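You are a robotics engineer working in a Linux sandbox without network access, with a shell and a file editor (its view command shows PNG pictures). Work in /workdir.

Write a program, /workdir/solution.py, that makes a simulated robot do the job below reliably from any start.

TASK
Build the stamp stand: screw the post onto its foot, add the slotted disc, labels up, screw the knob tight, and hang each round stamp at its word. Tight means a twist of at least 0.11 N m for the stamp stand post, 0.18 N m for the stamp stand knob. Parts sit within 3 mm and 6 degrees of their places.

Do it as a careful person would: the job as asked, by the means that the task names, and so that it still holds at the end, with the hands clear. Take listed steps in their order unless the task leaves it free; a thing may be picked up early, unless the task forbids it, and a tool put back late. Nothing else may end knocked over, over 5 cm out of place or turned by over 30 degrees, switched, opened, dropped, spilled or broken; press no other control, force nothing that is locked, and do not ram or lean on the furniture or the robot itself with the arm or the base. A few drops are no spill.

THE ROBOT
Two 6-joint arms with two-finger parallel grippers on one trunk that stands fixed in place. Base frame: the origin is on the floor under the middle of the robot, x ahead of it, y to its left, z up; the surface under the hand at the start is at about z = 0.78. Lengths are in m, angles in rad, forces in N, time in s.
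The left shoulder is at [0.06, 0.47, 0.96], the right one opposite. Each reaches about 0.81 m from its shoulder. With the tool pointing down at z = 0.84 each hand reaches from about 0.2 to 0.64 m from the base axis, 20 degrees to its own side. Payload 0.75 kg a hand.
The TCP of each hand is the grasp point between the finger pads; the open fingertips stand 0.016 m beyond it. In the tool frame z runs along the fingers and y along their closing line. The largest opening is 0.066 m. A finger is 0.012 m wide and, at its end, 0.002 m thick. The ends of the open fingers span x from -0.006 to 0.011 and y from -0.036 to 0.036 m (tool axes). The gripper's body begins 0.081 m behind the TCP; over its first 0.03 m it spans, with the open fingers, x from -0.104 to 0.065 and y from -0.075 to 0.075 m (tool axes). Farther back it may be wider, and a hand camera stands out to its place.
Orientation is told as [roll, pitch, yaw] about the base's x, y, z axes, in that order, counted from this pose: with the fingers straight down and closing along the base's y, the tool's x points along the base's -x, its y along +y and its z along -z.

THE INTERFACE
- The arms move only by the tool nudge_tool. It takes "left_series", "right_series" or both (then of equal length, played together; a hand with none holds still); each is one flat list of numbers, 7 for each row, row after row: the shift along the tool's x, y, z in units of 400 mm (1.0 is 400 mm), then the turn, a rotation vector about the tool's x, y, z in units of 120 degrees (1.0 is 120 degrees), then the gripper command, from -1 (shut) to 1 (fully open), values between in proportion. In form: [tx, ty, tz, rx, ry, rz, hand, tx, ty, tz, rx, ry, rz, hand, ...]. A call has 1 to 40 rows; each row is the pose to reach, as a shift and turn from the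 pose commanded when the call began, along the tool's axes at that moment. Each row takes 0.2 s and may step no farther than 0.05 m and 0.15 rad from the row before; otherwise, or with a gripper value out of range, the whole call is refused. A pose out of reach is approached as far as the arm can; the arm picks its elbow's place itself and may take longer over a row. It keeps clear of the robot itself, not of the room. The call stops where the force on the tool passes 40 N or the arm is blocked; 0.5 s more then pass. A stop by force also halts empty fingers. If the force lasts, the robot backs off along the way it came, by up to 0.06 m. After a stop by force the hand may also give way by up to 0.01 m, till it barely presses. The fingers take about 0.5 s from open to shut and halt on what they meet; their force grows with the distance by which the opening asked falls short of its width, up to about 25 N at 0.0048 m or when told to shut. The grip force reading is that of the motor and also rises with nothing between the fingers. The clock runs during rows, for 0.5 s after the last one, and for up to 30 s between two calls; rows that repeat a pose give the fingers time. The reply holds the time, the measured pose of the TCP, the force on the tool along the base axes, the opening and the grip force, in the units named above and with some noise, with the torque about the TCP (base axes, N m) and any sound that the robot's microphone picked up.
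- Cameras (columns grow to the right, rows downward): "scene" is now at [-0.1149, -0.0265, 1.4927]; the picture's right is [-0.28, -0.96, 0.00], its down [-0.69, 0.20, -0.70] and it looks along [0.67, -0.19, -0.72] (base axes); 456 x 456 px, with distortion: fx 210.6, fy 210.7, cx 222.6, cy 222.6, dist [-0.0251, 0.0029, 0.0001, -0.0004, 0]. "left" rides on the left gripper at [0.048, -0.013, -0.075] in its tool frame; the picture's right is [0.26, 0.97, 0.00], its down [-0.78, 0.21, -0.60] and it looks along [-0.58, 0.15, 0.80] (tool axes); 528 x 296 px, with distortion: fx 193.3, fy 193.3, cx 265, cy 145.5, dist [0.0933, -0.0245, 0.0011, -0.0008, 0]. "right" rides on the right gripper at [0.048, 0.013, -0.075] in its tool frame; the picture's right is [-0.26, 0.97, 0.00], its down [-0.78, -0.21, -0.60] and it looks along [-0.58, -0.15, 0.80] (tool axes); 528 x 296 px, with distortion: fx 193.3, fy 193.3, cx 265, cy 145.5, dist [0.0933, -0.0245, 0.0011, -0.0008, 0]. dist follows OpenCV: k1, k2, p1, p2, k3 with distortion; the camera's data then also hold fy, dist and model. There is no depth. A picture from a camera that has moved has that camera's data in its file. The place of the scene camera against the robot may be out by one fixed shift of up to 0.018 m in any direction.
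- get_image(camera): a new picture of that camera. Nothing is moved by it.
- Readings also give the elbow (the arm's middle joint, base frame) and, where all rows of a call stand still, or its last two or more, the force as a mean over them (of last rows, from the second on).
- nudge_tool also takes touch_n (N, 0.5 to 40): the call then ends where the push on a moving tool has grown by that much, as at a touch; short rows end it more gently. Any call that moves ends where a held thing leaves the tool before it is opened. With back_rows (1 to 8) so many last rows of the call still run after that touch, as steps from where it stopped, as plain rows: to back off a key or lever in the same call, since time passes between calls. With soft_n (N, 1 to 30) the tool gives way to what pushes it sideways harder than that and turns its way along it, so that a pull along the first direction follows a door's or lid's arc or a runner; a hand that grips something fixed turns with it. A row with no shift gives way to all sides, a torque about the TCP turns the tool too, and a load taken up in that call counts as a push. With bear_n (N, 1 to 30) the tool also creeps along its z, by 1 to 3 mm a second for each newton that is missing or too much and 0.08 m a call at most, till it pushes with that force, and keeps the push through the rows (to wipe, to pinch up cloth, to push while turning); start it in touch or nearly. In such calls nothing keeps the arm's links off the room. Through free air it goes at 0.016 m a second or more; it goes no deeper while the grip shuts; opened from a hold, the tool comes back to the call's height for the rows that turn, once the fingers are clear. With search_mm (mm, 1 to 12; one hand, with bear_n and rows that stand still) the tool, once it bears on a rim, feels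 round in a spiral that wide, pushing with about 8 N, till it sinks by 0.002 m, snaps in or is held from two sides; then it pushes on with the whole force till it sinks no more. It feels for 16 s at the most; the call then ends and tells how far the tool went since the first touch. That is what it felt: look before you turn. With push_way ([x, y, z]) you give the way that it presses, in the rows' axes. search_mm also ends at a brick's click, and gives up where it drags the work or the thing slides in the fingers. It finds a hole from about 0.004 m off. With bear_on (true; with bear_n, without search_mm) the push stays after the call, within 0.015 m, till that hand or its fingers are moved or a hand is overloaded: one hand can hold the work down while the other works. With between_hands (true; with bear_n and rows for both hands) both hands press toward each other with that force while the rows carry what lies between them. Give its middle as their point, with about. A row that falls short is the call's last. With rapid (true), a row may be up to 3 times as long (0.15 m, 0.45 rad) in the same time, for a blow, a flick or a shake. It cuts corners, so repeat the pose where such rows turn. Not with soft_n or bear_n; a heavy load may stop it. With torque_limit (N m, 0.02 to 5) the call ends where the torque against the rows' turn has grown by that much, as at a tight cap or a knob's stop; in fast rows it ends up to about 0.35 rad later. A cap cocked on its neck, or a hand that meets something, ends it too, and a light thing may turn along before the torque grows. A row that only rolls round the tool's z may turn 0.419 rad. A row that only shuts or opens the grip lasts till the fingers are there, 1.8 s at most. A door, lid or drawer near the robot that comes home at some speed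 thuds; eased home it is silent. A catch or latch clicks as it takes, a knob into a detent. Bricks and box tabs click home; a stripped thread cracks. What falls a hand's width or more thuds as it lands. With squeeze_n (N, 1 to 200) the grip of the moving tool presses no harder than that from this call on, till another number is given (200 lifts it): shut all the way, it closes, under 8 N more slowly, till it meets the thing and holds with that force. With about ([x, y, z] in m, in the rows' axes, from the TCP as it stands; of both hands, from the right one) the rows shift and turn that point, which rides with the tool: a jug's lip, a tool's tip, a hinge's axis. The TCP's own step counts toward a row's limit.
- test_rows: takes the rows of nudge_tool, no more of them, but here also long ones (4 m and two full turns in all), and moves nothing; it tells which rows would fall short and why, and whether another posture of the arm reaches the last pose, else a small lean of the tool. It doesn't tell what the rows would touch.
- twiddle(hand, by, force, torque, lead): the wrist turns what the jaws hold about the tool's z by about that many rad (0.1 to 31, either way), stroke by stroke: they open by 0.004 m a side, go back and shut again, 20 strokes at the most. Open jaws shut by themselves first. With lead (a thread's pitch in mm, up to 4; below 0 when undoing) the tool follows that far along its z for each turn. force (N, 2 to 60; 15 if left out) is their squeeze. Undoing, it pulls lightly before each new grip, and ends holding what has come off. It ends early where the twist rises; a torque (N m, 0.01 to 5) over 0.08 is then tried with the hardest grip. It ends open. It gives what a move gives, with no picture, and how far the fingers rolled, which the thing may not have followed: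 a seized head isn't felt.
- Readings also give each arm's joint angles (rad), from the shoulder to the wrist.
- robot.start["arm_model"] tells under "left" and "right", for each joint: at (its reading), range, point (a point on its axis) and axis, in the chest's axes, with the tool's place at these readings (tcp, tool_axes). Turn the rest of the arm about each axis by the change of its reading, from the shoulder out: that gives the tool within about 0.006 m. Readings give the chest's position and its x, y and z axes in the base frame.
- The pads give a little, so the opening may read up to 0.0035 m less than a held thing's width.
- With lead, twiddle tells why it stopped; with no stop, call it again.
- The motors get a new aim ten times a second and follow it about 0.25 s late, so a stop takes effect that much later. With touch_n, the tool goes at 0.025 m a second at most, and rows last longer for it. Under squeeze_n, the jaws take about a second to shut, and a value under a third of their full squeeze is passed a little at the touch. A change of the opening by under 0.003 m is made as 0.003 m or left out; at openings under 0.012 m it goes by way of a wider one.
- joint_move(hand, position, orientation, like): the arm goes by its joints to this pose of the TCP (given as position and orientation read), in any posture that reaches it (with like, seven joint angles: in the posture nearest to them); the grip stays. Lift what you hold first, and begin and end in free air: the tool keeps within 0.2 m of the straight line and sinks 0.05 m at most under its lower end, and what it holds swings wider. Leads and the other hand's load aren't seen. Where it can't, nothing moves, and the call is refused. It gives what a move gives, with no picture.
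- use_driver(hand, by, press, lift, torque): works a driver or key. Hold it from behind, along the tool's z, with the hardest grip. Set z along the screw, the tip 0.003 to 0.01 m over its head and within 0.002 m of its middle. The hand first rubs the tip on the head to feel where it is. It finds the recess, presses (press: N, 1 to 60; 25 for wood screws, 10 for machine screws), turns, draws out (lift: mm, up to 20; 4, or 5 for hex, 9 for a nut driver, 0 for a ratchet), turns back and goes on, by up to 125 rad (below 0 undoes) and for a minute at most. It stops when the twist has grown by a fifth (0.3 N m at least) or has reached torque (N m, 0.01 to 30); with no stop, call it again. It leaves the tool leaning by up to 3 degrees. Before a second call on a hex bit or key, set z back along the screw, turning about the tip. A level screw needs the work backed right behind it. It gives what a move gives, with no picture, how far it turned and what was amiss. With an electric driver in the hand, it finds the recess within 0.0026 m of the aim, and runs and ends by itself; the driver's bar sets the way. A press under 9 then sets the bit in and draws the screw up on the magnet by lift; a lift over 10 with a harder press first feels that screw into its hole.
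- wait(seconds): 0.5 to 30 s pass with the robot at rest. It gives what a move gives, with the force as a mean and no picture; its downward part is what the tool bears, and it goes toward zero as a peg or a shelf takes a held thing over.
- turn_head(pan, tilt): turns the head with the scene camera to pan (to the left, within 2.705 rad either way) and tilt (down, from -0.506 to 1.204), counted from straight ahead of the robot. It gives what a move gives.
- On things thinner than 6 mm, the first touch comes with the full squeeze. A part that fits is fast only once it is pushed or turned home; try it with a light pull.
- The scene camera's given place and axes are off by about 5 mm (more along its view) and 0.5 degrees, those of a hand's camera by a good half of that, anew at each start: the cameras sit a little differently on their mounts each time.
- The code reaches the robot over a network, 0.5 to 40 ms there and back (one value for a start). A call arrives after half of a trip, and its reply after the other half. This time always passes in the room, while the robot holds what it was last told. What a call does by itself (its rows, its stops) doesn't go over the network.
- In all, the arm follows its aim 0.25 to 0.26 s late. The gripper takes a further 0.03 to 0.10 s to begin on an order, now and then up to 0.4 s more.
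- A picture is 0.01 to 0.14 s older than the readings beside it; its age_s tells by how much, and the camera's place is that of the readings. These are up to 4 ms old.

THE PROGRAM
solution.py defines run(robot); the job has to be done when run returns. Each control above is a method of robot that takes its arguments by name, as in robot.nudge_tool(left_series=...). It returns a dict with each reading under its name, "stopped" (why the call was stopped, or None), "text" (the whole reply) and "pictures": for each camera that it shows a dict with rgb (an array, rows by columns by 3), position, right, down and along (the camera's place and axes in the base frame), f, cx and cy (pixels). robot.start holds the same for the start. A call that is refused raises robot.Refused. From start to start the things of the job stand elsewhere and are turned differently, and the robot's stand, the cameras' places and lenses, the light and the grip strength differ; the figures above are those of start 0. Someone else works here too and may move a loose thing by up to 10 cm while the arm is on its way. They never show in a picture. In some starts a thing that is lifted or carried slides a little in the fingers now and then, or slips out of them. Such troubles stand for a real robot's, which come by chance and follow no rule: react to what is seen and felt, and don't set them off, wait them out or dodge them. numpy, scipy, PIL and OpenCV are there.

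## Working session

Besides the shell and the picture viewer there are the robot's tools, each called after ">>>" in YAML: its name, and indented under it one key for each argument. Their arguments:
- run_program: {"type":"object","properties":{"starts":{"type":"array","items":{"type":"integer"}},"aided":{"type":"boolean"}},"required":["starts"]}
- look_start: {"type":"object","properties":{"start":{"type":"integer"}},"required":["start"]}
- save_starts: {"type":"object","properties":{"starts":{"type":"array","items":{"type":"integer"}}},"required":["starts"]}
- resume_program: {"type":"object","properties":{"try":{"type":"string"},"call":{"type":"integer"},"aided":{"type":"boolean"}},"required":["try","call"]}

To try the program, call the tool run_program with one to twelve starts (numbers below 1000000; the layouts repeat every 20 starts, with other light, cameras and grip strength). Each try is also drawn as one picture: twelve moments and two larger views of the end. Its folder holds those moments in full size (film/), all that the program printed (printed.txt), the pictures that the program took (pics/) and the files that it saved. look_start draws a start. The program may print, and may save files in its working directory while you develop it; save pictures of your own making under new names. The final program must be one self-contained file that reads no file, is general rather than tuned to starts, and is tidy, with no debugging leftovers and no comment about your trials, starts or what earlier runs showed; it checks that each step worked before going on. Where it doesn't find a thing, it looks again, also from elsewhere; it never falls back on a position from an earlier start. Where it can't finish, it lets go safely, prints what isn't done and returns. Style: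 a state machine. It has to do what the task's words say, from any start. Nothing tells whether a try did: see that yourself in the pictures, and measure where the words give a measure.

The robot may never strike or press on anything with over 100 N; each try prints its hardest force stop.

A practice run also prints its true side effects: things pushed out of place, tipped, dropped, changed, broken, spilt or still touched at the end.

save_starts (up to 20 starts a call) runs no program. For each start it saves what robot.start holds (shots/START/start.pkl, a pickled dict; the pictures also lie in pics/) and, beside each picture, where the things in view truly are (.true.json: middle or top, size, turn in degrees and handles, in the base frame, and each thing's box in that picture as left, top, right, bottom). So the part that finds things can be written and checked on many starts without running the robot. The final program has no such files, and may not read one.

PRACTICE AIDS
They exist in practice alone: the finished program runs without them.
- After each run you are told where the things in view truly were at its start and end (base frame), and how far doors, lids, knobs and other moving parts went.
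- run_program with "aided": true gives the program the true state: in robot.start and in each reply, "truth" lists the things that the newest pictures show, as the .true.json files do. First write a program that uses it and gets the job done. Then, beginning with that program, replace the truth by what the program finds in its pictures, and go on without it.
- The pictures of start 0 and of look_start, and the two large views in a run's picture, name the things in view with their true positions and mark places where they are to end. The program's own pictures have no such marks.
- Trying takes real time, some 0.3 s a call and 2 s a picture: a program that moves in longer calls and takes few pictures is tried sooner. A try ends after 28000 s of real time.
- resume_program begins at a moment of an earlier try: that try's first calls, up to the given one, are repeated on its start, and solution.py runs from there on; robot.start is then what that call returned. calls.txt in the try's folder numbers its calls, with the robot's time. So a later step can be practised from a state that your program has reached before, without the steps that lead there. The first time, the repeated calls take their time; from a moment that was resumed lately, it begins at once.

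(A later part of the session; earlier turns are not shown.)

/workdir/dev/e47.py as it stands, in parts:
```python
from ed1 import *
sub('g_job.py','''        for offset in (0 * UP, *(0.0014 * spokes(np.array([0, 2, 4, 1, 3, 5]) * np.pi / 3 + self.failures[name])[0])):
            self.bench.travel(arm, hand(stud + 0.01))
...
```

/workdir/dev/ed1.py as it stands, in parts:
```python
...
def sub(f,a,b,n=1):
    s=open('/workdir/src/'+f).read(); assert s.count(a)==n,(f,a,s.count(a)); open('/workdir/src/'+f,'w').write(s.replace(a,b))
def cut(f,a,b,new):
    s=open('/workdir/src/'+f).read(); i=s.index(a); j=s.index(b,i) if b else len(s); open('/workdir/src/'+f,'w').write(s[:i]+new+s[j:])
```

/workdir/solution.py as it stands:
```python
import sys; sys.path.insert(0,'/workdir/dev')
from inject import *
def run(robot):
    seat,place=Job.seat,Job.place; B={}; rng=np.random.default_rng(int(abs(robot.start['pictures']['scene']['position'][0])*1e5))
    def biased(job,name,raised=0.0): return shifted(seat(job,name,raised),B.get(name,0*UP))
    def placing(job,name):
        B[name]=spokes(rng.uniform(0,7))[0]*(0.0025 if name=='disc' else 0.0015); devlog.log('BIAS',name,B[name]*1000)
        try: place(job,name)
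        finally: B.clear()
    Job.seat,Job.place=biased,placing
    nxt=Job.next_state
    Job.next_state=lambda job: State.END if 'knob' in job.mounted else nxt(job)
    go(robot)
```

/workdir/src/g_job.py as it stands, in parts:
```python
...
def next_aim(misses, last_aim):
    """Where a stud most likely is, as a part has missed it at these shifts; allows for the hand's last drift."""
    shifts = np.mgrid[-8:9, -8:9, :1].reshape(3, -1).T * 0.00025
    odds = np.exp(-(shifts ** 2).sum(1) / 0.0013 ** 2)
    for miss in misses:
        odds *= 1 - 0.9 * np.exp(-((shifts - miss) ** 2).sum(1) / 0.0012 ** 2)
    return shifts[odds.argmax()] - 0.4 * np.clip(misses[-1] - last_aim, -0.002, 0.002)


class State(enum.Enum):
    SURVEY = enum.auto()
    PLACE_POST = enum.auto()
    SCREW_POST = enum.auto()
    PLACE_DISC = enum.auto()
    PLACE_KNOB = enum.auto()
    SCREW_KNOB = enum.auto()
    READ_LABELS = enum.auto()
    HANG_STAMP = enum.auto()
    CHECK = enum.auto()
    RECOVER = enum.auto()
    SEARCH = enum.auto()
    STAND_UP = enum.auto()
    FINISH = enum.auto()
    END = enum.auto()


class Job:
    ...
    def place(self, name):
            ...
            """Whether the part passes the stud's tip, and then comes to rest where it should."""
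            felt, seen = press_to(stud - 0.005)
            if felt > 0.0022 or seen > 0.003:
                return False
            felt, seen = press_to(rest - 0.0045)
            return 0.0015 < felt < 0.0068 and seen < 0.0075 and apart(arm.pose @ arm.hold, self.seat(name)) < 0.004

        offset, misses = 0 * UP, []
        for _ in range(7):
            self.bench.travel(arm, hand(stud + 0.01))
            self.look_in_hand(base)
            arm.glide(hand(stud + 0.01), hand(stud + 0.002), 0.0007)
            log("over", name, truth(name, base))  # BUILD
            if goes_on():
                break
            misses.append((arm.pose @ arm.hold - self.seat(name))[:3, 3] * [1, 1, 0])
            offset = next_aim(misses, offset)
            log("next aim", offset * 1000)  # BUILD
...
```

```bash
cd /workdir/dev; cat > e48.py <<'EOF'
from ed1 import *
cut('g_job.py','    shifts = np.mgrid[-8:9','\n\n\nclass State','''    shifts = np.mgrid[-12:13, -12:13, :1].reshape(3, -1).T * 0.00025
    odds = np.exp(-(shifts ** 2).sum(1) / (0.0008 + 0.0003 * len(misses)) ** 2)
    for miss in misses:
        odds *= 1 - 0.9 * np.exp(-((shifts - miss) ** 2).sum(1) / 0.0013 ** 2)
    return shifts[odds.argmax()] - 0.25 * np.clip(misses[-1] - last_aim, -0.002, 0.002)''')
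sub('g_job.py','        for _ in range(7):\n','        for _ in range(10):\n')
EOF
python3 e48.py; python3 build.py; python3 names.py; sed -n 10,26p ../src/g_job.py; rm -rf src_v23; cp -r ../src src_v23; python3 build.py /workdir/solution.py; cd ..; grep -n "log(\|truth\|BUILD\|devlog\|checkpoint\|open(\|pickle" solution.py; sed -n 1,24p solution.py; python3 -m pyflakes solution.py 2>&1 | head; python3 -m pycodestyle --max-line-length=120 solution.py 2>&1 | head
```

```text
2210 lines; longest 120
undefined set()
unused ['_']
unknown attrs set()
ROLL_LIMIT = 2.7                  # of the wrist, either way
NECK_AT, HEAD_AT = 0.0675, 0.051  # a hung stamp's distance from the post, and its head's underside
ENTRY, LIFTED = 0.0355, 0.022     # a stamp goes into its slot from this far out, and this much raised
STAND_REACH = 0.135               # stamps that stand nearer to the post can be in the way
EASY = 2.5                        # the cost of a grasp that is not worth improving
PATIENCE = 6                      # failures after which a part is given up


def next_aim(misses, last_aim):
    """Where a stud most likely is, as a part has missed it at these shifts; allows for the hand's last drift."""
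    shifts = np.mgrid[-12:13, -12:13, :1].reshape(3, -1).T * 0.00025
    odds = np.exp(-(shifts ** 2).sum(1) / (0.0008 + 0.0003 * len(misses)) ** 2)
    for miss in misses:
        odds *= 1 - 0.9 * np.exp(-((shifts - miss) ** 2).sum(1) / 0.0013 ** 2)
    return shifts[odds.argmax()] - 0.25 * np.clip(misses[-1] - last_aim, -0.002, 0.002)


2210 lines; longest 120
"""Builds the stamp stand: post on the foot, slotted disc, knob, and ten stamps at their words.

The parts are found by colour and located by fitting their outlines to the hand cameras'
pictures. The same fits calibrate both arms. A state machine (class Job) does the steps.
"""
import collections
import copy
import enum
import functools
import itertools

import cv2
import numpy as np
from scipy.optimize import linear_sum_assignment

DESK_Z = 0.78
UP = np.array([0.0, 0.0, 1.0])


# ---------------------------------------------------------------- rigid motions

def rot(vector):
    """Rotation matrix of a rotation vector."""
    return cv2.Rodrigues(np.asarray(vector, float))[0]
python3.13: No module named pyflakes
python3.13: No module named pycodestyle
```

>>> run_program:
  starts: [1302,2404,3506,4608,5709,6813,7914,8015,9100,10205,11317,12419]

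```text
start 1302: the program ran to its end; ended at 991 s after 600 calls; force stops 0; side effects: none; picture: runs/032_start1302/film.png
truly, at the start (base frame, m): stamp stand foot middle [0.443, -0.199, 0.797], turned -92.0 degrees; slotted disc middle [0.416, -0.49, 0.79], turned -36.0 degrees; void stamp middle [0.376, -0.08, 0.814], turned 88.0 degrees; rush stamp middle [0.339, -0.248, 0.814], turned -61.0 degrees; due stamp middle [0.43, -0.075, 0.814], turned -96.0 degrees; posted stamp middle [0.328, -0.302, 0.814], turned -94.0 degrees; sent stamp middle [0.507, -0.069, 0.814], turned 163.0 degrees; copy stamp middle [0.512, -0.304, 0.814], turned -91.0 degrees; audit stamp middle [0.345, -0.03, 0.814], turned -89.0 degrees; draft stamp middle [0.382, -0.325, 0.814], turned -95.0 degrees; final stamp middle [0.336, -0.158, 0.814], turned -178.0 degrees; credit stamp middle [0.495, 0.004, 0.814], turned -91.0 degrees; stamp stand post middle [0.507, 0.08, 0.838], turned -94.0 degrees; stamp stand knob middle [0.38, 0.144, 0.789], turned -7.0 degrees; postal scale tare key middle [0.552, 0.505, 0.81], slid to -0.0 (shut 0.0, open 0.002); rubber stamp middle [0.59, -0.34, 0.817], turned -90.0 degrees
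truly, at the end (base frame, m): stamp stand foot middle [0.443, -0.199, 0.797], turned -91.0 degrees; slotted disc middle [0.443, -0.199, 0.897], turned 7.0 degrees; void stamp middle [0.45, -0.266, 0.876], turned -116.0 degrees; rush stamp middle [0.489, -0.247, 0.876], turned -132.0 degrees; due stamp middle [0.508, -0.212, 0.876], turned -143.0 degrees; posted stamp middle [0.503, -0.171, 0.876], turned -33.0 degrees; sent stamp middle [0.474, -0.14, 0.876], turned -170.0 degrees; copy stamp middle [0.434, -0.133, 0.876], turned -100.0 degrees; audit stamp middle [0.398, -0.15, 0.876], turned -88.0 degrees; draft stamp middle [0.378, -0.185, 0.876], turned -3.0 degrees; final stamp middle [0.382, -0.226, 0.876], turned -145.0 degrees; credit stamp middle [0.411, -0.257, 0.876], turned 178.0 degrees; stamp stand post middle [0.443, -0.199, 0.86], turned -127.0 degrees; stamp stand knob middle [0.443, -0.199, 0.916], turned 81.0 degrees; postal scale tare key middle [0.552, 0.505, 0.81], slid to -0.0 (shut 0.0, open 0.002); blunt pencil middle [0.572, -0.503, 0.784], turned -92.0 degrees
truly, parts that move: postal scale tare key slides from 0 (shut) to 2 (open) mm: -0 at the start, -0 to -0 on the way, -0 at the end; seal embosser lever turns from 0 (shut) to 50 (open) degrees: -0 at the start, -0 to -0 on the way, -0 at the end; badge slot punch lever turns from 0 (shut) to 50 (open) degrees: -0 at the start, -0 to -0 on the way, -0 at the end
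PLACE_KNOB: the knob is not where it was
The stamp stand is built.

start 2404: the program ran to its end; ended at 1012 s after 608 calls; force stops 0; side effects: none; picture: runs/032_start2404/film.png
truly, at the start (base frame, m): stamp stand foot middle [0.437, -0.196, 0.797], turned -46.0 degrees; slotted disc middle [0.463, -0.513, 0.79], turned -167.0 degrees; void stamp middle [0.351, -0.047, 0.814], turned -110.0 degrees; rush stamp middle [0.462, -0.372, 0.814], turned -171.0 degrees; due stamp middle [0.551, 0.026, 0.814], turned -80.0 degrees; posted stamp middle [0.38, -0.33, 0.814], turned -89.0 degrees; sent stamp middle [0.492, -0.034, 0.814], turned -115.0 degrees; copy stamp middle [0.529, -0.345, 0.814], turned 78.0 degrees; audit stamp middle [0.37, 0.054, 0.814], turned -81.0 degrees; draft stamp middle [0.428, -0.326, 0.814], turned -89.0 degrees; final stamp middle [0.425, -0.032, 0.814], turned 94.0 degrees; credit stamp middle [0.427, 0.019, 0.814], turned -96.0 degrees; stamp stand post middle [0.518, 0.078, 0.838], turned -98.0 degrees; stamp stand knob middle [0.459, 0.101, 0.789], turned -104.0 degrees; rubber stamp middle [0.64, -0.34, 0.817], turned -90.0 degrees; rubber stamp middle [0.64, -0.26, 0.817], turned -94.0 degrees
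truly, at the end (base frame, m): stamp stand foot middle [0.436, -0.196, 0.797], turned -45.0 degrees; slotted disc middle [0.436, -0.197, 0.897], turned -128.0 degrees; void stamp middle [0.383, -0.157, 0.876], turned -31.0 degrees; rush stamp middle [0.37, -0.193, 0.876], turned -83.0 degrees; due stamp middle [0.38, -0.233, 0.876], turned -2.0 degrees; posted stamp middle [0.412, -0.26, 0.876], turned 128.0 degrees; sent stamp middle [0.455, -0.26, 0.876], turned -178.0 degrees; copy stamp middle [0.488, -0.238, 0.876], turned 31.0 degrees; audit stamp middle [0.502, -0.199, 0.876], turned -80.0 degrees; draft stamp middle [0.492, -0.16, 0.876], turned -150.0 degrees; final stamp middle [0.459, -0.134, 0.876], turned -66.0 degrees; credit stamp middle [0.419, -0.133, 0.876], turned -105.0 degrees; stamp stand knob middle [0.436, -0.196, 0.916], turned -169.0 degrees; postal scale tare key middle [0.602, 0.505, 0.81], slid to -0.0 (shut 0.0, open 0.002); blunt pencil middle [0.622, -0.503, 0.784], turned -92.0 degrees
truly, parts that move: seal embosser lever turns from 0 (shut) to 50 (open) degrees: -0 at the start, -0 to -0 on the way, -0 at the end; badge slot punch lever turns from 0 (shut) to 50 (open) degrees: -0 at the start, -0 to -0 on the way, -0 at the end; postal scale tare key slides from 0 (shut) to 2 (open) mm: -0 at the start, -0 to -0 on the way, -0 at the end
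PLACE_POST: the post has slipped from the grip
The stamp stand is built.

start 3506: the program ran to its end; ended at 865 s after 519 calls; force stops 0; side effects: none; picture: runs/032_start3506/film.png
truly, at the start (base frame, m): stamp stand foot middle [0.324, -0.165, 0.797], turned -92.0 degrees; slotted disc middle [0.397, -0.429, 0.79], turned 172.0 degrees; void stamp middle [0.355, -0.022, 0.814], turned -116.0 degrees; rush stamp middle [0.376, -0.273, 0.814], turned -132.0 degrees; due stamp middle [0.376, 0.081, 0.814], turned -109.0 degrees; posted stamp middle [0.243, -0.274, 0.814], turned -102.0 degrees; sent stamp middle [0.433, -0.05, 0.814], turned 109.0 degrees; copy stamp middle [0.461, -0.205, 0.814], turned -26.0 degrees; audit stamp middle [0.272, 0.084, 0.814], turned -114.0 degrees; draft stamp middle [0.308, -0.286, 0.814], turned -135.0 degrees; final stamp middle [0.297, -0.037, 0.814], turned -78.0 degrees; credit stamp middle [0.257, 0.026, 0.814], turned 47.0 degrees; stamp stand post middle [0.444, 0.13, 0.838], turned -127.0 degrees; stamp stand knob middle [0.342, 0.198, 0.789], turned -111.0 degrees; seal embosser lever middle [0.609, 0.01, 0.899], turned to -0.0 degrees (shut 0.0, open 50.0); rubber stamp middle [0.54, -0.34, 0.817], turned -90.0 degrees
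truly, at the end (base frame, m): stamp stand foot middle [0.324, -0.166, 0.797], turned -92.0 degrees; slotted disc middle [0.324, -0.165, 0.897], turned -152.0 degrees; void stamp middle [0.293, -0.107, 0.876], turned -86.0 degrees; rush stamp middle [0.265, -0.136, 0.876], turned 75.0 degrees; due stamp middle [0.259, -0.176, 0.876], turned -53.0 degrees; posted stamp middle [0.278, -0.213, 0.876], turned -159.0 degrees; sent stamp middle [0.316, -0.231, 0.876], turned 88.0 degrees; copy stamp middle [0.356, -0.225, 0.876], turned 145.0 degrees; audit stamp middle [0.384, -0.195, 0.876], turned -142.0 degrees; draft stamp middle [0.39, -0.154, 0.876], turned -23.0 degrees; final stamp middle [0.371, -0.118, 0.876], turned -75.0 degrees; credit stamp middle [0.333, -0.1, 0.876], turned -13.0 degrees; stamp stand post middle [0.324, -0.166, 0.86], turned -170.0 degrees; stamp stand knob middle [0.324, -0.166, 0.916], turned -20.0 degrees; blunt pencil middle [0.522, -0.503, 0.784], turned -92.0 degrees; postal scale tare key middle [0.502, 0.505, 0.81], slid to -0.0 (shut 0.0, open 0.002)
truly, parts that move: seal embosser lever turns from 0 (shut) to 50 (open) degrees: -0 at the start, -0 to -0 on the way, -0 at the end; badge slot punch lever turns from 0 (shut) to 50 (open) degrees: -0 at the start, -0 to -0 on the way, -0 at the end; postal scale tare key slides from 0 (shut) to 2 (open) mm: -0 at the start, -0 to -0 on the way, -0 at the end
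The stamp stand is built.

start 4608: the program ran to its end; ended at 830 s after 514 calls; force stops 0; side effects: none; picture: runs/032_start4608/film.png
truly, at the start (base frame, m): stamp stand foot middle [0.331, -0.18, 0.797], turned -95.0 degrees; slotted disc middle [0.371, -0.47, 0.79], turned -34.0 degrees; void stamp middle [0.313, -0.072, 0.814], turned 72.0 degrees; rush stamp middle [0.454, -0.211, 0.814], turned -110.0 degrees; due stamp middle [0.376, -0.009, 0.814], turned -89.0 degrees; posted stamp middle [0.283, -0.317, 0.814], turned -87.0 degrees; sent stamp middle [0.413, -0.076, 0.814], turned 66.0 degrees; copy stamp middle [0.452, -0.312, 0.814], turned -25.0 degrees; audit stamp middle [0.269, 0.044, 0.814], turned -148.0 degrees; draft stamp middle [0.343, -0.29, 0.814], turned -89.0 degrees; final stamp middle [0.261, -0.038, 0.814], turned 78.0 degrees; credit stamp middle [0.412, 0.047, 0.814], turned 11.0 degrees; stamp stand post middle [0.458, -0.018, 0.838], turned -112.0 degrees; stamp stand knob middle [0.327, 0.136, 0.789], turned -167.0 degrees; rubber stamp middle [0.54, -0.34, 0.817], turned -90.0 degrees; rubber stamp middle [0.54, -0.26, 0.817], turned -94.0 degrees
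truly, at the end (base frame, m): stamp stand foot middle [0.331, -0.18, 0.797], turned -95.0 degrees; slotted disc middle [0.331, -0.18, 0.897], turned 6.0 degrees; void stamp middle [0.339, -0.246, 0.876], turned 84.0 degrees; rush stamp middle [0.377, -0.229, 0.876], turned 104.0 degrees; due stamp middle [0.397, -0.193, 0.876], turned -76.0 degrees; posted stamp middle [0.393, -0.154, 0.876], turned -123.0 degrees; sent stamp middle [0.364, -0.123, 0.876], turned 67.0 degrees; copy stamp middle [0.323, -0.115, 0.876], turned 36.0 degrees; audit stamp middle [0.286, -0.132, 0.876], turned -160.0 degrees; draft stamp middle [0.265, -0.165, 0.876], turned -21.0 degrees; final stamp middle [0.271, -0.208, 0.876], turned -86.0 degrees; credit stamp middle [0.298, -0.237, 0.876], turned -91.0 degrees; stamp stand post middle [0.331, -0.18, 0.86], turned -144.0 degrees; stamp stand knob middle [0.331, -0.18, 0.916], turned -131.0 degrees; blunt pencil middle [0.522, -0.503, 0.784], turned -92.0 degrees; postal scale tare key middle [0.502, 0.505, 0.81], slid to -0.0 (shut 0.0, open 0.002)
truly, parts that move: seal embosser lever turns from 0 (shut) to 50 (open) degrees: -0 at the start, -0 to -0 on the way, -0 at the end; badge slot punch lever turns from 0 (shut) to 50 (open) degrees: -0 at the start, -0 to -0 on the way, -0 at the end; postal scale tare key slides from 0 (shut) to 2 (open) mm: -0 at the start, -0 to -0 on the way, -0 at the end
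The stamp stand is built.

start 5709: the program ran to its end; ended at 849 s after 539 calls; force stops 0; side effects: none; picture: runs/032_start5709/film.png
truly, at the start (base frame, m): stamp stand foot middle [0.354, -0.22, 0.797], turned 158.0 degrees; slotted disc middle [0.381, -0.553, 0.79], turned 50.0 degrees; void stamp middle [0.332, -0.103, 0.814], turned -31.0 degrees; rush stamp middle [0.468, -0.303, 0.814], turned -91.0 degrees; due stamp middle [0.421, 0.029, 0.814], turned 43.0 degrees; posted stamp middle [0.284, -0.33, 0.814], turned -110.0 degrees; sent stamp middle [0.414, -0.065, 0.814], turned -62.0 degrees; copy stamp middle [0.402, -0.369, 0.814], turned 172.0 degrees; audit stamp middle [0.329, 0.044, 0.814], turned 110.0 degrees; draft stamp middle [0.347, -0.401, 0.814], turned 74.0 degrees; final stamp middle [0.243, -0.138, 0.814], turned -46.0 degrees; credit stamp middle [0.339, -0.008, 0.814], turned -104.0 degrees; stamp stand post middle [0.391, 0.088, 0.838], turned -54.0 degrees; stamp stand knob middle [0.304, 0.124, 0.789], turned 7.0 degrees; rubber stamp middle [0.54, -0.31, 0.817], turned -94.0 degrees; rubber stamp middle [0.54, -0.39, 0.817], turned -90.0 degrees
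truly, at the end (base frame, m): stamp stand foot middle [0.354, -0.22, 0.797], turned 158.0 degrees; slotted disc middle [0.354, -0.221, 0.897], turned 105.0 degrees; void stamp middle [0.418, -0.204, 0.876], turned -107.0 degrees; rush stamp middle [0.396, -0.169, 0.876], turned -176.0 degrees; due stamp middle [0.357, -0.155, 0.876], turned 6.0 degrees; posted stamp middle [0.318, -0.165, 0.876], turned 103.0 degrees; sent stamp middle [0.292, -0.198, 0.876], turned -31.0 degrees; copy stamp middle [0.29, -0.238, 0.876], turned -57.0 degrees; audit stamp middle [0.313, -0.274, 0.876], turned -20.0 degrees; draft stamp middle [0.352, -0.287, 0.876], turned 47.0 degrees; final stamp middle [0.39, -0.277, 0.876], turned 163.0 degrees; credit stamp middle [0.416, -0.245, 0.876], turned -116.0 degrees; stamp stand knob middle [0.354, -0.22, 0.916], turned 24.0 degrees; postal scale tare key middle [0.502, 0.455, 0.81], slid to -0.0 (shut 0.0, open 0.002); blunt pencil middle [0.522, -0.553, 0.784], turned -92.0 degrees; rubber stamp middle [0.54, -0.39, 0.817], turned -90.0 degrees
truly, parts that move: seal embosser lever turns from 0 (shut) to 50 (open) degrees: -0 at the start, -0 to -0 on the way, -0 at the end; badge slot punch lever turns from 0 (shut) to 50 (open) degrees: -0 at the start, -0 to -0 on the way, -0 at the end; postal scale tare key slides from 0 (shut) to 2 (open) mm: -0 at the start, -0 to -0 on the way, -0 at the end
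The stamp stand is built.

start 6813: the program ran to its end; ended at 834 s after 525 calls; force stops 0; side effects: none; picture: runs/032_start6813/film.png
truly, at the start (base frame, m): stamp stand foot middle [0.455, -0.229, 0.797], turned -147.0 degrees; slotted disc middle [0.403, -0.575, 0.79], turned 60.0 degrees; void stamp middle [0.345, -0.086, 0.814], turned -104.0 degrees; rush stamp middle [0.441, -0.375, 0.814], turned -98.0 degrees; due stamp middle [0.436, -0.104, 0.814], turned -115.0 degrees; posted stamp middle [0.318, -0.355, 0.814], turned -79.0 degrees; sent stamp middle [0.48, -0.017, 0.814], turned 176.0 degrees; copy stamp middle [0.51, -0.388, 0.814], turned -86.0 degrees; audit stamp middle [0.313, -0.03, 0.814], turned -125.0 degrees; draft stamp middle [0.386, -0.37, 0.814], turned -84.0 degrees; final stamp middle [0.309, -0.164, 0.814], turned 35.0 degrees; credit stamp middle [0.415, -0.042, 0.814], turned 132.0 degrees; stamp stand post middle [0.393, 0.073, 0.838], turned -90.0 degrees; stamp stand knob middle [0.384, 0.125, 0.789], turned 47.0 degrees; rubber stamp middle [0.59, -0.39, 0.817], turned -90.0 degrees; rubber stamp middle [0.59, -0.31, 0.817], turned -94.0 degrees
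truly, at the end (base frame, m): stamp stand foot middle [0.455, -0.229, 0.797], turned -147.0 degrees; slotted disc middle [0.455, -0.229, 0.897], turned 103.0 degrees; void stamp middle [0.52, -0.213, 0.876], turned -69.0 degrees; rush stamp middle [0.5, -0.179, 0.876], turned -124.0 degrees; due stamp middle [0.461, -0.163, 0.876], turned -121.0 degrees; posted stamp middle [0.422, -0.171, 0.876], turned 57.0 degrees; sent stamp middle [0.394, -0.202, 0.876], turned -147.0 degrees; copy stamp middle [0.391, -0.244, 0.876], turned 13.0 degrees; audit stamp middle [0.412, -0.279, 0.876], turned 113.0 degrees; draft stamp middle [0.449, -0.296, 0.876], turned 179.0 degrees; final stamp middle [0.49, -0.286, 0.876], turned -38.0 degrees; credit stamp middle [0.517, -0.255, 0.876], turned 136.0 degrees; stamp stand post middle [0.455, -0.229, 0.86], turned -122.0 degrees; stamp stand knob middle [0.455, -0.229, 0.916], turned 17.0 degrees; postal scale tare key middle [0.552, 0.455, 0.81], slid to -0.0 (shut 0.0, open 0.002); blunt pencil middle [0.572, -0.553, 0.784], turned -92.0 degrees
truly, parts that move: seal embosser lever turns from 0 (shut) to 50 (open) degrees: -0 at the start, -0 to -0 on the way, -0 at the end; badge slot punch lever turns from 0 (shut) to 50 (open) degrees: -0 at the start, -0 to -0 on the way, -0 at the end; postal scale tare key slides from 0 (shut) to 2 (open) mm: -0 at the start, -0 to -0 on the way, -0 at the end
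The stamp stand is built.

start 7914: the program ran to its end; ended at 882 s after 549 calls; force stops 0; side effects: none; picture: runs/032_start7914/film.png
truly, at the start (base frame, m): stamp stand foot middle [0.312, -0.305, 0.797], turned 1.0 degrees; slotted disc middle [0.362, -0.564, 0.79], turned -38.0 degrees; void stamp middle [0.365, -0.18, 0.814], turned -69.0 degrees; rush stamp middle [0.437, -0.301, 0.814], turned -121.0 degrees; due stamp middle [0.4, -0.05, 0.814], turned -85.0 degrees; posted stamp middle [0.258, -0.404, 0.814], turned -108.0 degrees; sent stamp middle [0.449, -0.105, 0.814], turned -68.0 degrees; copy stamp middle [0.437, -0.367, 0.814], turned -93.0 degrees; audit stamp middle [0.259, -0.031, 0.814], turned -173.0 degrees; draft stamp middle [0.312, -0.397, 0.814], turned -68.0 degrees; final stamp middle [0.264, -0.129, 0.814], turned -42.0 degrees; credit stamp middle [0.336, -0.076, 0.814], turned -112.0 degrees; stamp stand post middle [0.467, 0.041, 0.838], turned -61.0 degrees; stamp stand knob middle [0.301, 0.028, 0.789], turned 73.0 degrees; seal embosser lever middle [0.609, -0.09, 0.899], turned to -0.0 degrees (shut 0.0, open 50.0); ink pad middle [0.585, 0.09, 0.788], turned -90.0 degrees
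truly, at the end (base frame, m): stamp stand foot middle [0.311, -0.306, 0.797], turned 1.0 degrees; slotted disc middle [0.311, -0.307, 0.897], turned 8.0 degrees; void stamp middle [0.319, -0.373, 0.876], turned 133.0 degrees; rush stamp middle [0.357, -0.355, 0.876], turned 41.0 degrees; due stamp middle [0.376, -0.318, 0.876], turned -65.0 degrees; posted stamp middle [0.371, -0.278, 0.876], turned -139.0 degrees; sent stamp middle [0.343, -0.249, 0.876], turned -132.0 degrees; copy stamp middle [0.301, -0.241, 0.876], turned 55.0 degrees; audit stamp middle [0.266, -0.258, 0.876], turned -177.0 degrees; draft stamp middle [0.245, -0.294, 0.876], turned 3.0 degrees; final stamp middle [0.25, -0.336, 0.876], turned 144.0 degrees; credit stamp middle [0.278, -0.366, 0.876], turned 144.0 degrees; stamp stand post middle [0.311, -0.306, 0.86], turned -79.0 degrees; stamp stand knob middle [0.311, -0.306, 0.916], turned 104.0 degrees; postal scale tare key middle [0.502, 0.405, 0.81], slid to -0.0 (shut 0.0, open 0.002); rubber stamp middle [0.54, -0.44, 0.817], turned -90.0 degrees
truly, parts that move: seal embosser lever turns from 0 (shut) to 50 (open) degrees: -0 at the start, -0 to -0 on the way, -0 at the end; postal scale tare key slides from 0 (shut) to 2 (open) mm: -0 at the start, -0 to -0 on the way, -0 at the end; badge slot punch lever turns from 0 (shut) to 50 (open) degrees: -0 at the start, -0 to -0 on the way, -0 at the end
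The stamp stand is built.

start 8015: the program ran to its end; ended at 960 s after 565 calls; force stops 0; side effects: none; picture: runs/032_start8015/film.png
truly, at the start (base frame, m): stamp stand foot middle [0.323, -0.177, 0.797], turned -95.0 degrees; slotted disc middle [0.367, -0.459, 0.79], turned -39.0 degrees; void stamp middle [0.323, -0.067, 0.814], turned 109.0 degrees; rush stamp middle [0.459, -0.184, 0.814], turned -93.0 degrees; due stamp middle [0.39, -0.078, 0.814], turned 112.0 degrees; posted stamp middle [0.263, -0.306, 0.814], turned -142.0 degrees; sent stamp middle [0.334, -0.006, 0.814], turned -92.0 degrees; copy stamp middle [0.397, -0.305, 0.814], turned -53.0 degrees; audit stamp middle [0.271, 0.083, 0.814], turned -158.0 degrees; draft stamp middle [0.423, -0.246, 0.814], turned 161.0 degrees; final stamp middle [0.259, 0.007, 0.814], turned -73.0 degrees; credit stamp middle [0.343, 0.077, 0.814], turned -4.0 degrees; stamp stand post middle [0.385, 0.02, 0.838], turned -126.0 degrees; stamp stand knob middle [0.395, 0.21, 0.789], turned 58.0 degrees; rubber stamp middle [0.54, -0.34, 0.817], turned -90.0 degrees; rubber stamp middle [0.54, -0.26, 0.817], turned -94.0 degrees
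truly, at the end (base frame, m): stamp stand foot middle [0.323, -0.177, 0.797], turned -95.0 degrees; slotted disc middle [0.323, -0.177, 0.897], turned 0.0 degrees; void stamp middle [0.323, -0.244, 0.876], turned -36.0 degrees; rush stamp middle [0.363, -0.23, 0.876], turned 119.0 degrees; due stamp middle [0.386, -0.198, 0.876], turned 58.0 degrees; posted stamp middle [0.386, -0.156, 0.876], turned -126.0 degrees; sent stamp middle [0.362, -0.123, 0.876], turned -178.0 degrees; copy stamp middle [0.322, -0.11, 0.876], turned -55.0 degrees; audit stamp middle [0.283, -0.124, 0.876], turned -170.0 degrees; draft stamp middle [0.259, -0.155, 0.876], turned -172.0 degrees; final stamp middle [0.259, -0.197, 0.876], turned -10.0 degrees; credit stamp middle [0.285, -0.231, 0.876], turned -123.0 degrees; stamp stand post middle [0.323, -0.177, 0.86], turned -145.0 degrees; stamp stand knob middle [0.323, -0.177, 0.916], turned 143.0 degrees; blunt pencil middle [0.522, -0.503, 0.784], turned -92.0 degrees; postal scale tare key middle [0.502, 0.505, 0.81], slid to -0.0 (shut 0.0, open 0.002)
truly, parts that move: seal embosser lever turns from 0 (shut) to 50 (open) degrees: -0 at the start, -0 to -0 on the way, -0 at the end; postal scale tare key slides from 0 (shut) to 2 (open) mm: -0 at the start, -0 to -0 on the way, -0 at the end; badge slot punch lever turns from 0 (shut) to 50 (open) degrees: -0 at the start, -0 to -0 on the way, -0 at the end
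PLACE_POST: the post has slipped from the grip
The stamp stand is built.

start 9100: the program ran to its end; ended at 888 s after 547 calls; force stops 0; side effects: none; picture: runs/032_start9100/film.png
truly, at the start (base frame, m): stamp stand foot middle [0.334, -0.17, 0.797], turned 91.0 degrees; slotted disc middle [0.351, -0.49, 0.79], turned -37.0 degrees; void stamp middle [0.305, -0.077, 0.814], turned -112.0 degrees; rush stamp middle [0.382, -0.266, 0.814], turned -115.0 degrees; due stamp middle [0.387, 0.038, 0.814], turned -161.0 degrees; posted stamp middle [0.269, -0.319, 0.814], turned -77.0 degrees; sent stamp middle [0.383, -0.026, 0.814], turned -148.0 degrees; copy stamp middle [0.46, -0.331, 0.814], turned -96.0 degrees; audit stamp middle [0.268, 0.042, 0.814], turned -114.0 degrees; draft stamp middle [0.366, -0.321, 0.814], turned -105.0 degrees; final stamp middle [0.309, -0.013, 0.814], turned -56.0 degrees; credit stamp middle [0.328, 0.072, 0.814], turned 27.0 degrees; stamp stand post middle [0.356, 0.122, 0.838], turned -62.0 degrees; stamp stand knob middle [0.305, 0.129, 0.789], turned -114.0 degrees; seal embosser lever middle [0.609, 0.01, 0.899], turned to -0.0 degrees (shut 0.0, open 50.0); seal embosser middle [0.595, 0.01, 0.824], turned -90.0 degrees
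truly, at the end (base frame, m): stamp stand foot middle [0.333, -0.17, 0.797], turned 91.0 degrees; slotted disc middle [0.333, -0.17, 0.897], turned 11.0 degrees; void stamp middle [0.345, -0.235, 0.876], turned 80.0 degrees; rush stamp middle [0.382, -0.214, 0.876], turned 115.0 degrees; due stamp middle [0.4, -0.177, 0.876], turned -163.0 degrees; posted stamp middle [0.391, -0.138, 0.876], turned -114.0 degrees; sent stamp middle [0.36, -0.11, 0.876], turned -152.0 degrees; copy stamp middle [0.319, -0.105, 0.876], turned -60.0 degrees; audit stamp middle [0.284, -0.126, 0.876], turned -125.0 degrees; draft stamp middle [0.267, -0.162, 0.876], turned 1.0 degrees; final stamp middle [0.275, -0.203, 0.876], turned 144.0 degrees; credit stamp middle [0.306, -0.231, 0.876], turned -82.0 degrees; stamp stand post middle [0.333, -0.17, 0.86], turned -111.0 degrees; stamp stand knob middle [0.333, -0.17, 0.916], turned -91.0 degrees; blunt pencil middle [0.522, -0.503, 0.784], turned -92.0 degrees; postal scale tare key middle [0.502, 0.505, 0.81], slid to -0.0 (shut 0.0, open 0.002)
truly, parts that move: seal embosser lever turns from 0 (shut) to 50 (open) degrees: -0 at the start, -0 to -0 on the way, -0 at the end; badge slot punch lever turns from 0 (shut) to 50 (open) degrees: -0 at the start, -0 to -0 on the way, -0 at the end; postal scale tare key slides from 0 (shut) to 2 (open) mm: -0 at the start, -0 to -0 on the way, -0 at the end
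The stamp stand is built.

start 10205: the program ran to its end; ended at 887 s after 547 calls; force stops 0; side effects: none; picture: runs/032_start10205/film.png
truly, at the start (base frame, m): stamp stand foot middle [0.421, -0.241, 0.797], turned -1.0 degrees; slotted disc middle [0.409, -0.58, 0.79], turned 38.0 degrees; void stamp middle [0.518, -0.182, 0.814], turned -55.0 degrees; rush stamp middle [0.515, -0.273, 0.814], turned -75.0 degrees; due stamp middle [0.415, 0.035, 0.814], turned -86.0 degrees; posted stamp middle [0.314, -0.3, 0.814], turned -73.0 degrees; sent stamp middle [0.408, -0.11, 0.814], turned -177.0 degrees; copy stamp middle [0.512, -0.356, 0.814], turned -85.0 degrees; audit stamp middle [0.306, -0.06, 0.814], turned -138.0 degrees; draft stamp middle [0.399, -0.38, 0.814], turned -87.0 degrees; final stamp middle [0.317, -0.194, 0.814], turned 87.0 degrees; credit stamp middle [0.417, -0.058, 0.814], turned 170.0 degrees; stamp stand post middle [0.517, 0.068, 0.838], turned -94.0 degrees; stamp stand knob middle [0.307, 0.05, 0.789], turned 116.0 degrees; rubber stamp middle [0.59, -0.39, 0.817], turned -90.0 degrees; rubber stamp middle [0.59, -0.31, 0.817], turned -94.0 degrees
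truly, at the end (base frame, m): stamp stand foot middle [0.42, -0.241, 0.797], turned -1.0 degrees; slotted disc middle [0.421, -0.241, 0.897], turned 79.0 degrees; void stamp middle [0.486, -0.254, 0.876], turned 164.0 degrees; rush stamp middle [0.481, -0.213, 0.876], turned 8.0 degrees; due stamp middle [0.454, -0.182, 0.876], turned -149.0 degrees; posted stamp middle [0.413, -0.174, 0.876], turned -22.0 degrees; sent stamp middle [0.376, -0.191, 0.876], turned -61.0 degrees; copy stamp middle [0.356, -0.228, 0.876], turned 91.0 degrees; audit stamp middle [0.36, -0.27, 0.876], turned 77.0 degrees; draft stamp middle [0.389, -0.299, 0.876], turned -74.0 degrees; final stamp middle [0.43, -0.307, 0.876], turned -132.0 degrees; credit stamp middle [0.466, -0.289, 0.876], turned 145.0 degrees; stamp stand post middle [0.42, -0.241, 0.86], turned -102.0 degrees; stamp stand knob middle [0.42, -0.241, 0.916], turned 59.0 degrees; postal scale tare key middle [0.552, 0.455, 0.81], slid to -0.0 (shut 0.0, open 0.002); blunt pencil middle [0.572, -0.553, 0.784], turned -92.0 degrees
truly, parts that move: seal embosser lever turns from 0 (shut) to 50 (open) degrees: -0 at the start, -0 to -0 on the way, -0 at the end; badge slot punch lever turns from 0 (shut) to 50 (open) degrees: -0 at the start, -0 to -0 on the way, -0 at the end; postal scale tare key slides from 0 (shut) to 2 (open) mm: -0 at the start, -0 to -0 on the way, -0 at the end
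The stamp stand is built.

start 11317: the program ran to its end; ended at 863 s after 557 calls; force stops 0; side effects: none; picture: runs/032_start11317/film.png
truly, at the start (base frame, m): stamp stand foot middle [0.361, -0.183, 0.797], turned -164.0 degrees; slotted disc middle [0.34, -0.482, 0.79], turned -13.0 degrees; void stamp middle [0.377, -0.062, 0.814], turned 89.0 degrees; rush stamp middle [0.409, -0.328, 0.814], turned -92.0 degrees; due stamp middle [0.354, 0.067, 0.814], turned 111.0 degrees; posted stamp middle [0.242, -0.32, 0.814], turned 87.0 degrees; sent stamp middle [0.452, -0.036, 0.814], turned 80.0 degrees; copy stamp middle [0.458, -0.305, 0.814], turned -62.0 degrees; audit stamp middle [0.244, 0.015, 0.814], turned -9.0 degrees; draft stamp middle [0.33, -0.339, 0.814], turned -70.0 degrees; final stamp middle [0.292, -0.036, 0.814], turned 176.0 degrees; credit stamp middle [0.417, 0.048, 0.814], turned 175.0 degrees; stamp stand post middle [0.44, 0.13, 0.838], turned -59.0 degrees; stamp stand knob middle [0.367, 0.124, 0.789], turned 55.0 degrees; seal embosser lever middle [0.609, 0.01, 0.899], turned to -0.0 degrees (shut 0.0, open 50.0); rubber stamp middle [0.54, -0.34, 0.817], turned -90.0 degrees
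truly, at the end (base frame, m): stamp stand foot middle [0.36, -0.182, 0.797], turned -163.0 degrees; slotted disc middle [0.359, -0.183, 0.897], turned 24.0 degrees; void stamp middle [0.387, -0.244, 0.876], turned -29.0 degrees; rush stamp middle [0.417, -0.217, 0.876], turned -59.0 degrees; due stamp middle [0.425, -0.176, 0.876], turned 118.0 degrees; posted stamp middle [0.409, -0.139, 0.876], turned 61.0 degrees; sent stamp middle [0.373, -0.118, 0.876], turned 112.0 degrees; copy stamp middle [0.332, -0.122, 0.876], turned -47.0 degrees; audit stamp middle [0.302, -0.149, 0.876], turned -9.0 degrees; draft stamp middle [0.293, -0.189, 0.876], turned 60.0 degrees; final stamp middle [0.309, -0.227, 0.876], turned -50.0 degrees; credit stamp middle [0.345, -0.248, 0.876], turned 81.0 degrees; stamp stand post middle [0.36, -0.182, 0.86], turned -101.0 degrees; stamp stand knob middle [0.36, -0.182, 0.916], turned -153.0 degrees; blunt pencil middle [0.522, -0.503, 0.784], turned -92.0 degrees; postal scale tare key middle [0.502, 0.505, 0.81], slid to -0.0 (shut 0.0, open 0.002)
truly, parts that move: seal embosser lever turns from 0 (shut) to 50 (open) degrees: -0 at the start, -0 to -0 on the way, -0 at the end; badge slot punch lever turns from 0 (shut) to 50 (open) degrees: -0 at the start, -0 to -0 on the way, -0 at the end; postal scale tare key slides from 0 (shut) to 2 (open) mm: -0 at the start, -0 to -0 on the way, -0 at the end
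The stamp stand is built.

start 12419: the program ran to its end; ended at 993 s after 608 calls; force stops 0; side effects: none; picture: runs/032_start12419/film.png
truly, at the start (base frame, m): stamp stand foot middle [0.317, -0.126, 0.797], turned -97.0 degrees; slotted disc middle [0.357, -0.459, 0.79], turned -41.0 degrees; void stamp middle [0.411, -0.115, 0.814], turned -97.0 degrees; rush stamp middle [0.47, -0.254, 0.814], turned -93.0 degrees; due stamp middle [0.414, 0.043, 0.814], turned 12.0 degrees; posted stamp middle [0.268, -0.264, 0.814], turned -122.0 degrees; sent stamp middle [0.468, -0.084, 0.814], turned 175.0 degrees; copy stamp middle [0.412, -0.266, 0.814], turned -112.0 degrees; audit stamp middle [0.272, 0.106, 0.814], turned 92.0 degrees; draft stamp middle [0.335, -0.242, 0.814], turned -88.0 degrees; final stamp middle [0.26, 0.015, 0.814], turned -72.0 degrees; credit stamp middle [0.329, -0.001, 0.814], turned -60.0 degrees; stamp stand post middle [0.463, 0.019, 0.838], turned -91.0 degrees; stamp stand knob middle [0.408, 0.125, 0.789], turned 89.0 degrees; seal embosser lever middle [0.609, 0.01, 0.899], turned to -0.0 degrees (shut 0.0, open 50.0); rubber stamp middle [0.54, -0.34, 0.817], turned -90.0 degrees
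truly, at the end (base frame, m): stamp stand foot middle [0.316, -0.126, 0.797], turned -96.0 degrees; slotted disc middle [0.317, -0.127, 0.897], turned 8.0 degrees; void stamp middle [0.325, -0.193, 0.876], turned 104.0 degrees; rush stamp middle [0.364, -0.174, 0.876], turned -152.0 degrees; due stamp middle [0.383, -0.137, 0.876], turned 51.0 degrees; posted stamp middle [0.376, -0.098, 0.876], turned -131.0 degrees; sent stamp middle [0.346, -0.068, 0.876], turned -143.0 degrees; copy stamp middle [0.306, -0.061, 0.876], turned -7.0 degrees; audit stamp middle [0.27, -0.079, 0.876], turned 83.0 degrees; draft stamp middle [0.251, -0.117, 0.876], turned 145.0 degrees; final stamp middle [0.257, -0.155, 0.876], turned -5.0 degrees; credit stamp middle [0.286, -0.186, 0.876], turned 128.0 degrees; stamp stand knob middle [0.316, -0.126, 0.916], turned 173.0 degrees; postal scale tare key middle [0.502, 0.505, 0.81], slid to -0.0 (shut 0.0, open 0.002); blunt pencil middle [0.522, -0.503, 0.784], turned -92.0 degrees; blunt pencil middle [0.546, -0.503, 0.784], turned -91.0 degrees
truly, parts that move: seal embosser lever turns from 0 (shut) to 50 (open) degrees: -0 at the start, -0 to -0 on the way, -0 at the end; postal scale tare key slides from 0 (shut) to 2 (open) mm: -0 at the start, -0 to -0 on the way, -0 at the end; badge slot punch lever turns from 0 (shut) to 50 (open) degrees: -0 at the start, -0 to -0 on the way, -0 at the end
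PLACE_POST: the post is not where it was
The stamp stand is built.
```

```bash
cd /workdir; ls runs/032_start2404 runs/032_start2404/film; ls runs/032_start2404/pics | head -5; ls runs/032_start2404/pics | tail -3; cat runs/032_start2404/printed.txt | cut -c1-200 | head; sed -n 44,80p runs/032_start2404/calls.txt | cut -c1-220; cp solution.py dev/final_032.py; md5sum solution.py
```

```text
runs/032_start2404:
calls.txt
film
film.png
pics
printed.txt
solution.py

runs/032_start2404/film:
00_0s.png
01_25s.png
02_62s.png
03_125s.png
04_179s.png
05_236s.png
06_331s.png
07_410s.png
08_567s.png
09_709s.png
10_928s.png
11_1012s.png
000_left.json
000_left.png
000_right.json
000_right.png
000_scene.json
653_right.png
655_right.json
655_right.png
PLACE_POST: the post has slipped from the grip
The stamp stand is built.
44 69.9 s get_image
45 72.0 s nudge_tool
46 72.1 s get_image
47 108.4 s nudge_tool
48 112.5 s nudge_tool
49 112.5 s get_image
50 114.7 s nudge_tool
51 114.8 s get_image
52 115.9 s nudge_tool
53 117.0 s nudge_tool
54 118.0 s nudge_tool
55 120.3 s nudge_tool
56 120.3 s get_image
57 124.9 s nudge_tool
58 124.9 s get_image
59 127.4 s nudge_tool
60 128.8 s nudge_tool
61 130.1 s nudge_tool
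62 130.8 s nudge_tool
63 131.7 s nudge_tool
64 133.4 s nudge_tool
65 133.4 s get_image
66 137.5 s nudge_tool
67 142.2 s nudge_tool
68 142.2 s get_image
69 144.4 s nudge_tool
70 144.4 s get_image
71 145.9 s nudge_tool
72 146.8 s nudge_tool
73 149.2 s nudge_tool
74 150.7 s wait
75 152.2 s wait
76 152.9 s nudge_tool
77 154.2 s nudge_tool
78 155.5 s nudge_tool
79 156.2 s nudge_tool
80 157.2 s nudge_tool
ec1a9b3796654131119257426efaea6c  solution.py
```

View /workdir/runs/032_start2404/film.png

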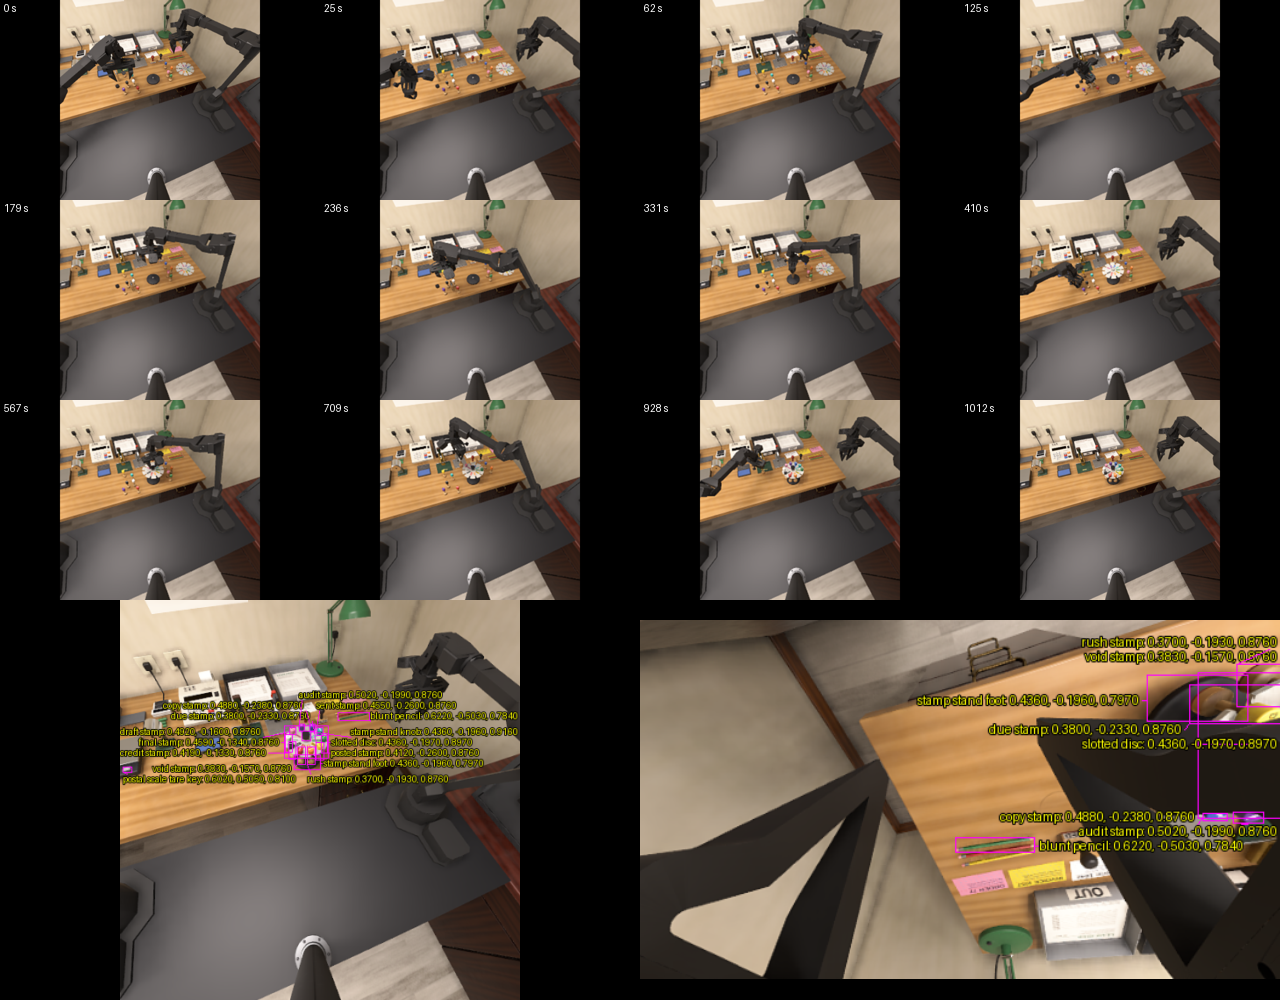

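```bash
cd /workdir; md5sum solution.py dev/final_032.py; ls runs | tail -20; ls runs/032_start2404; cat runs/032_start2404/printed.txt | head -80
```

```text
ec1a9b3796654131119257426efaea6c  solution.py
ec1a9b3796654131119257426efaea6c  dev/final_032.py
030_start225
030_start232
030_start245
030_start250
030_start256
031_start232
031_start245
031_start250
032_start10205
032_start11317
032_start12419
032_start1302
032_start2404
032_start3506
032_start4608
032_start5709
032_start6813
032_start7914
032_start8015
032_start9100
calls.txt
film
film.png
pics
printed.txt
solution.py
PLACE_POST: the post has slipped from the grip
The stamp stand is built.
```

```bash
cd /workdir; ls dev | head -100; for s in 1302 8015 12419; do echo == $s; cat runs/032_start$s/printed.txt | head -40; done
```

```text
D.pkl
D2.pkl
S_007_start0.pkl
S_007_start12.pkl
S_007_start14.pkl
S_007_start7.pkl
__pycache__
an1.py
build.py
built.py
cal_005_start4.pkl
cands_1.0.pkl
cands_1.15.pkl
cmp.py
crop.py
discobs.pkl
dv.py
e1.py
e2.py
e3.py
e30.py
e31.py
e32.py
e33.py
e34.py
e35.py
e36.py
e37.py
e38.py
e39.py
e40.py
e41.py
e42.py
e43.py
e44.py
e45.py
e46.py
e47.py
e48.py
ed1.py
final_032.py
fit0.py
fits.py
fits_014_start14.pkl
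fits_014_start15.pkl
fits_014_start22.pkl
fits_014_start25.pkl
fits_014_start31.pkl
fits_014_start6.pkl
full.py
harness.py
heads.pkl
held_016_start14.pkl
held_016_start61.pkl
held_016_start64.pkl
held_016_start68.pkl
held_016_start73.pkl
held_016_start76.pkl
held_016_start77.pkl
held_016_start78.pkl
held_016_start79.pkl
held_020_start106.pkl
held_020_start107.pkl
held_020_start110.pkl
held_020_start111.pkl
held_020_start112.pkl
held_020_start113.pkl
held_020_start114.pkl
held_020_start115.pkl
held_020_start116.pkl
held_020_start117.pkl
heldfits_016_start14.pkl
heldfits_016_start61.pkl
heldfits_016_start64.pkl
heldfits_016_start68.pkl
heldfits_016_start73.pkl
heldfits_016_start76.pkl
heldfits_016_start77.pkl
heldfits_016_start78.pkl
heldfits_016_start79.pkl
hf2_016_start14.pkl
hf2_016_start61.pkl
hf2_016_start64.pkl
hf2_016_start68.pkl
hf2_016_start73.pkl
hf2_016_start76.pkl
hf2_016_start77.pkl
hf2_016_start78.pkl
hf2_016_start79.pkl
hf2_020_start106.pkl
hf2_020_start107.pkl
hf2_020_start110.pkl
hf2_020_start111.pkl
hf2_020_start112.pkl
hf2_020_start113.pkl
hf2_020_start114.pkl
hf2_020_start115.pkl
hf2_020_start116.pkl
hf2_020_start117.pkl
inject.py
== 1302
PLACE_KNOB: the knob is not where it was
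The stamp stand is built.
== 8015
PLACE_POST: the post has slipped from the grip
The stamp stand is built.
== 12419
PLACE_POST: the post is not where it was
The stamp stand is built.
```

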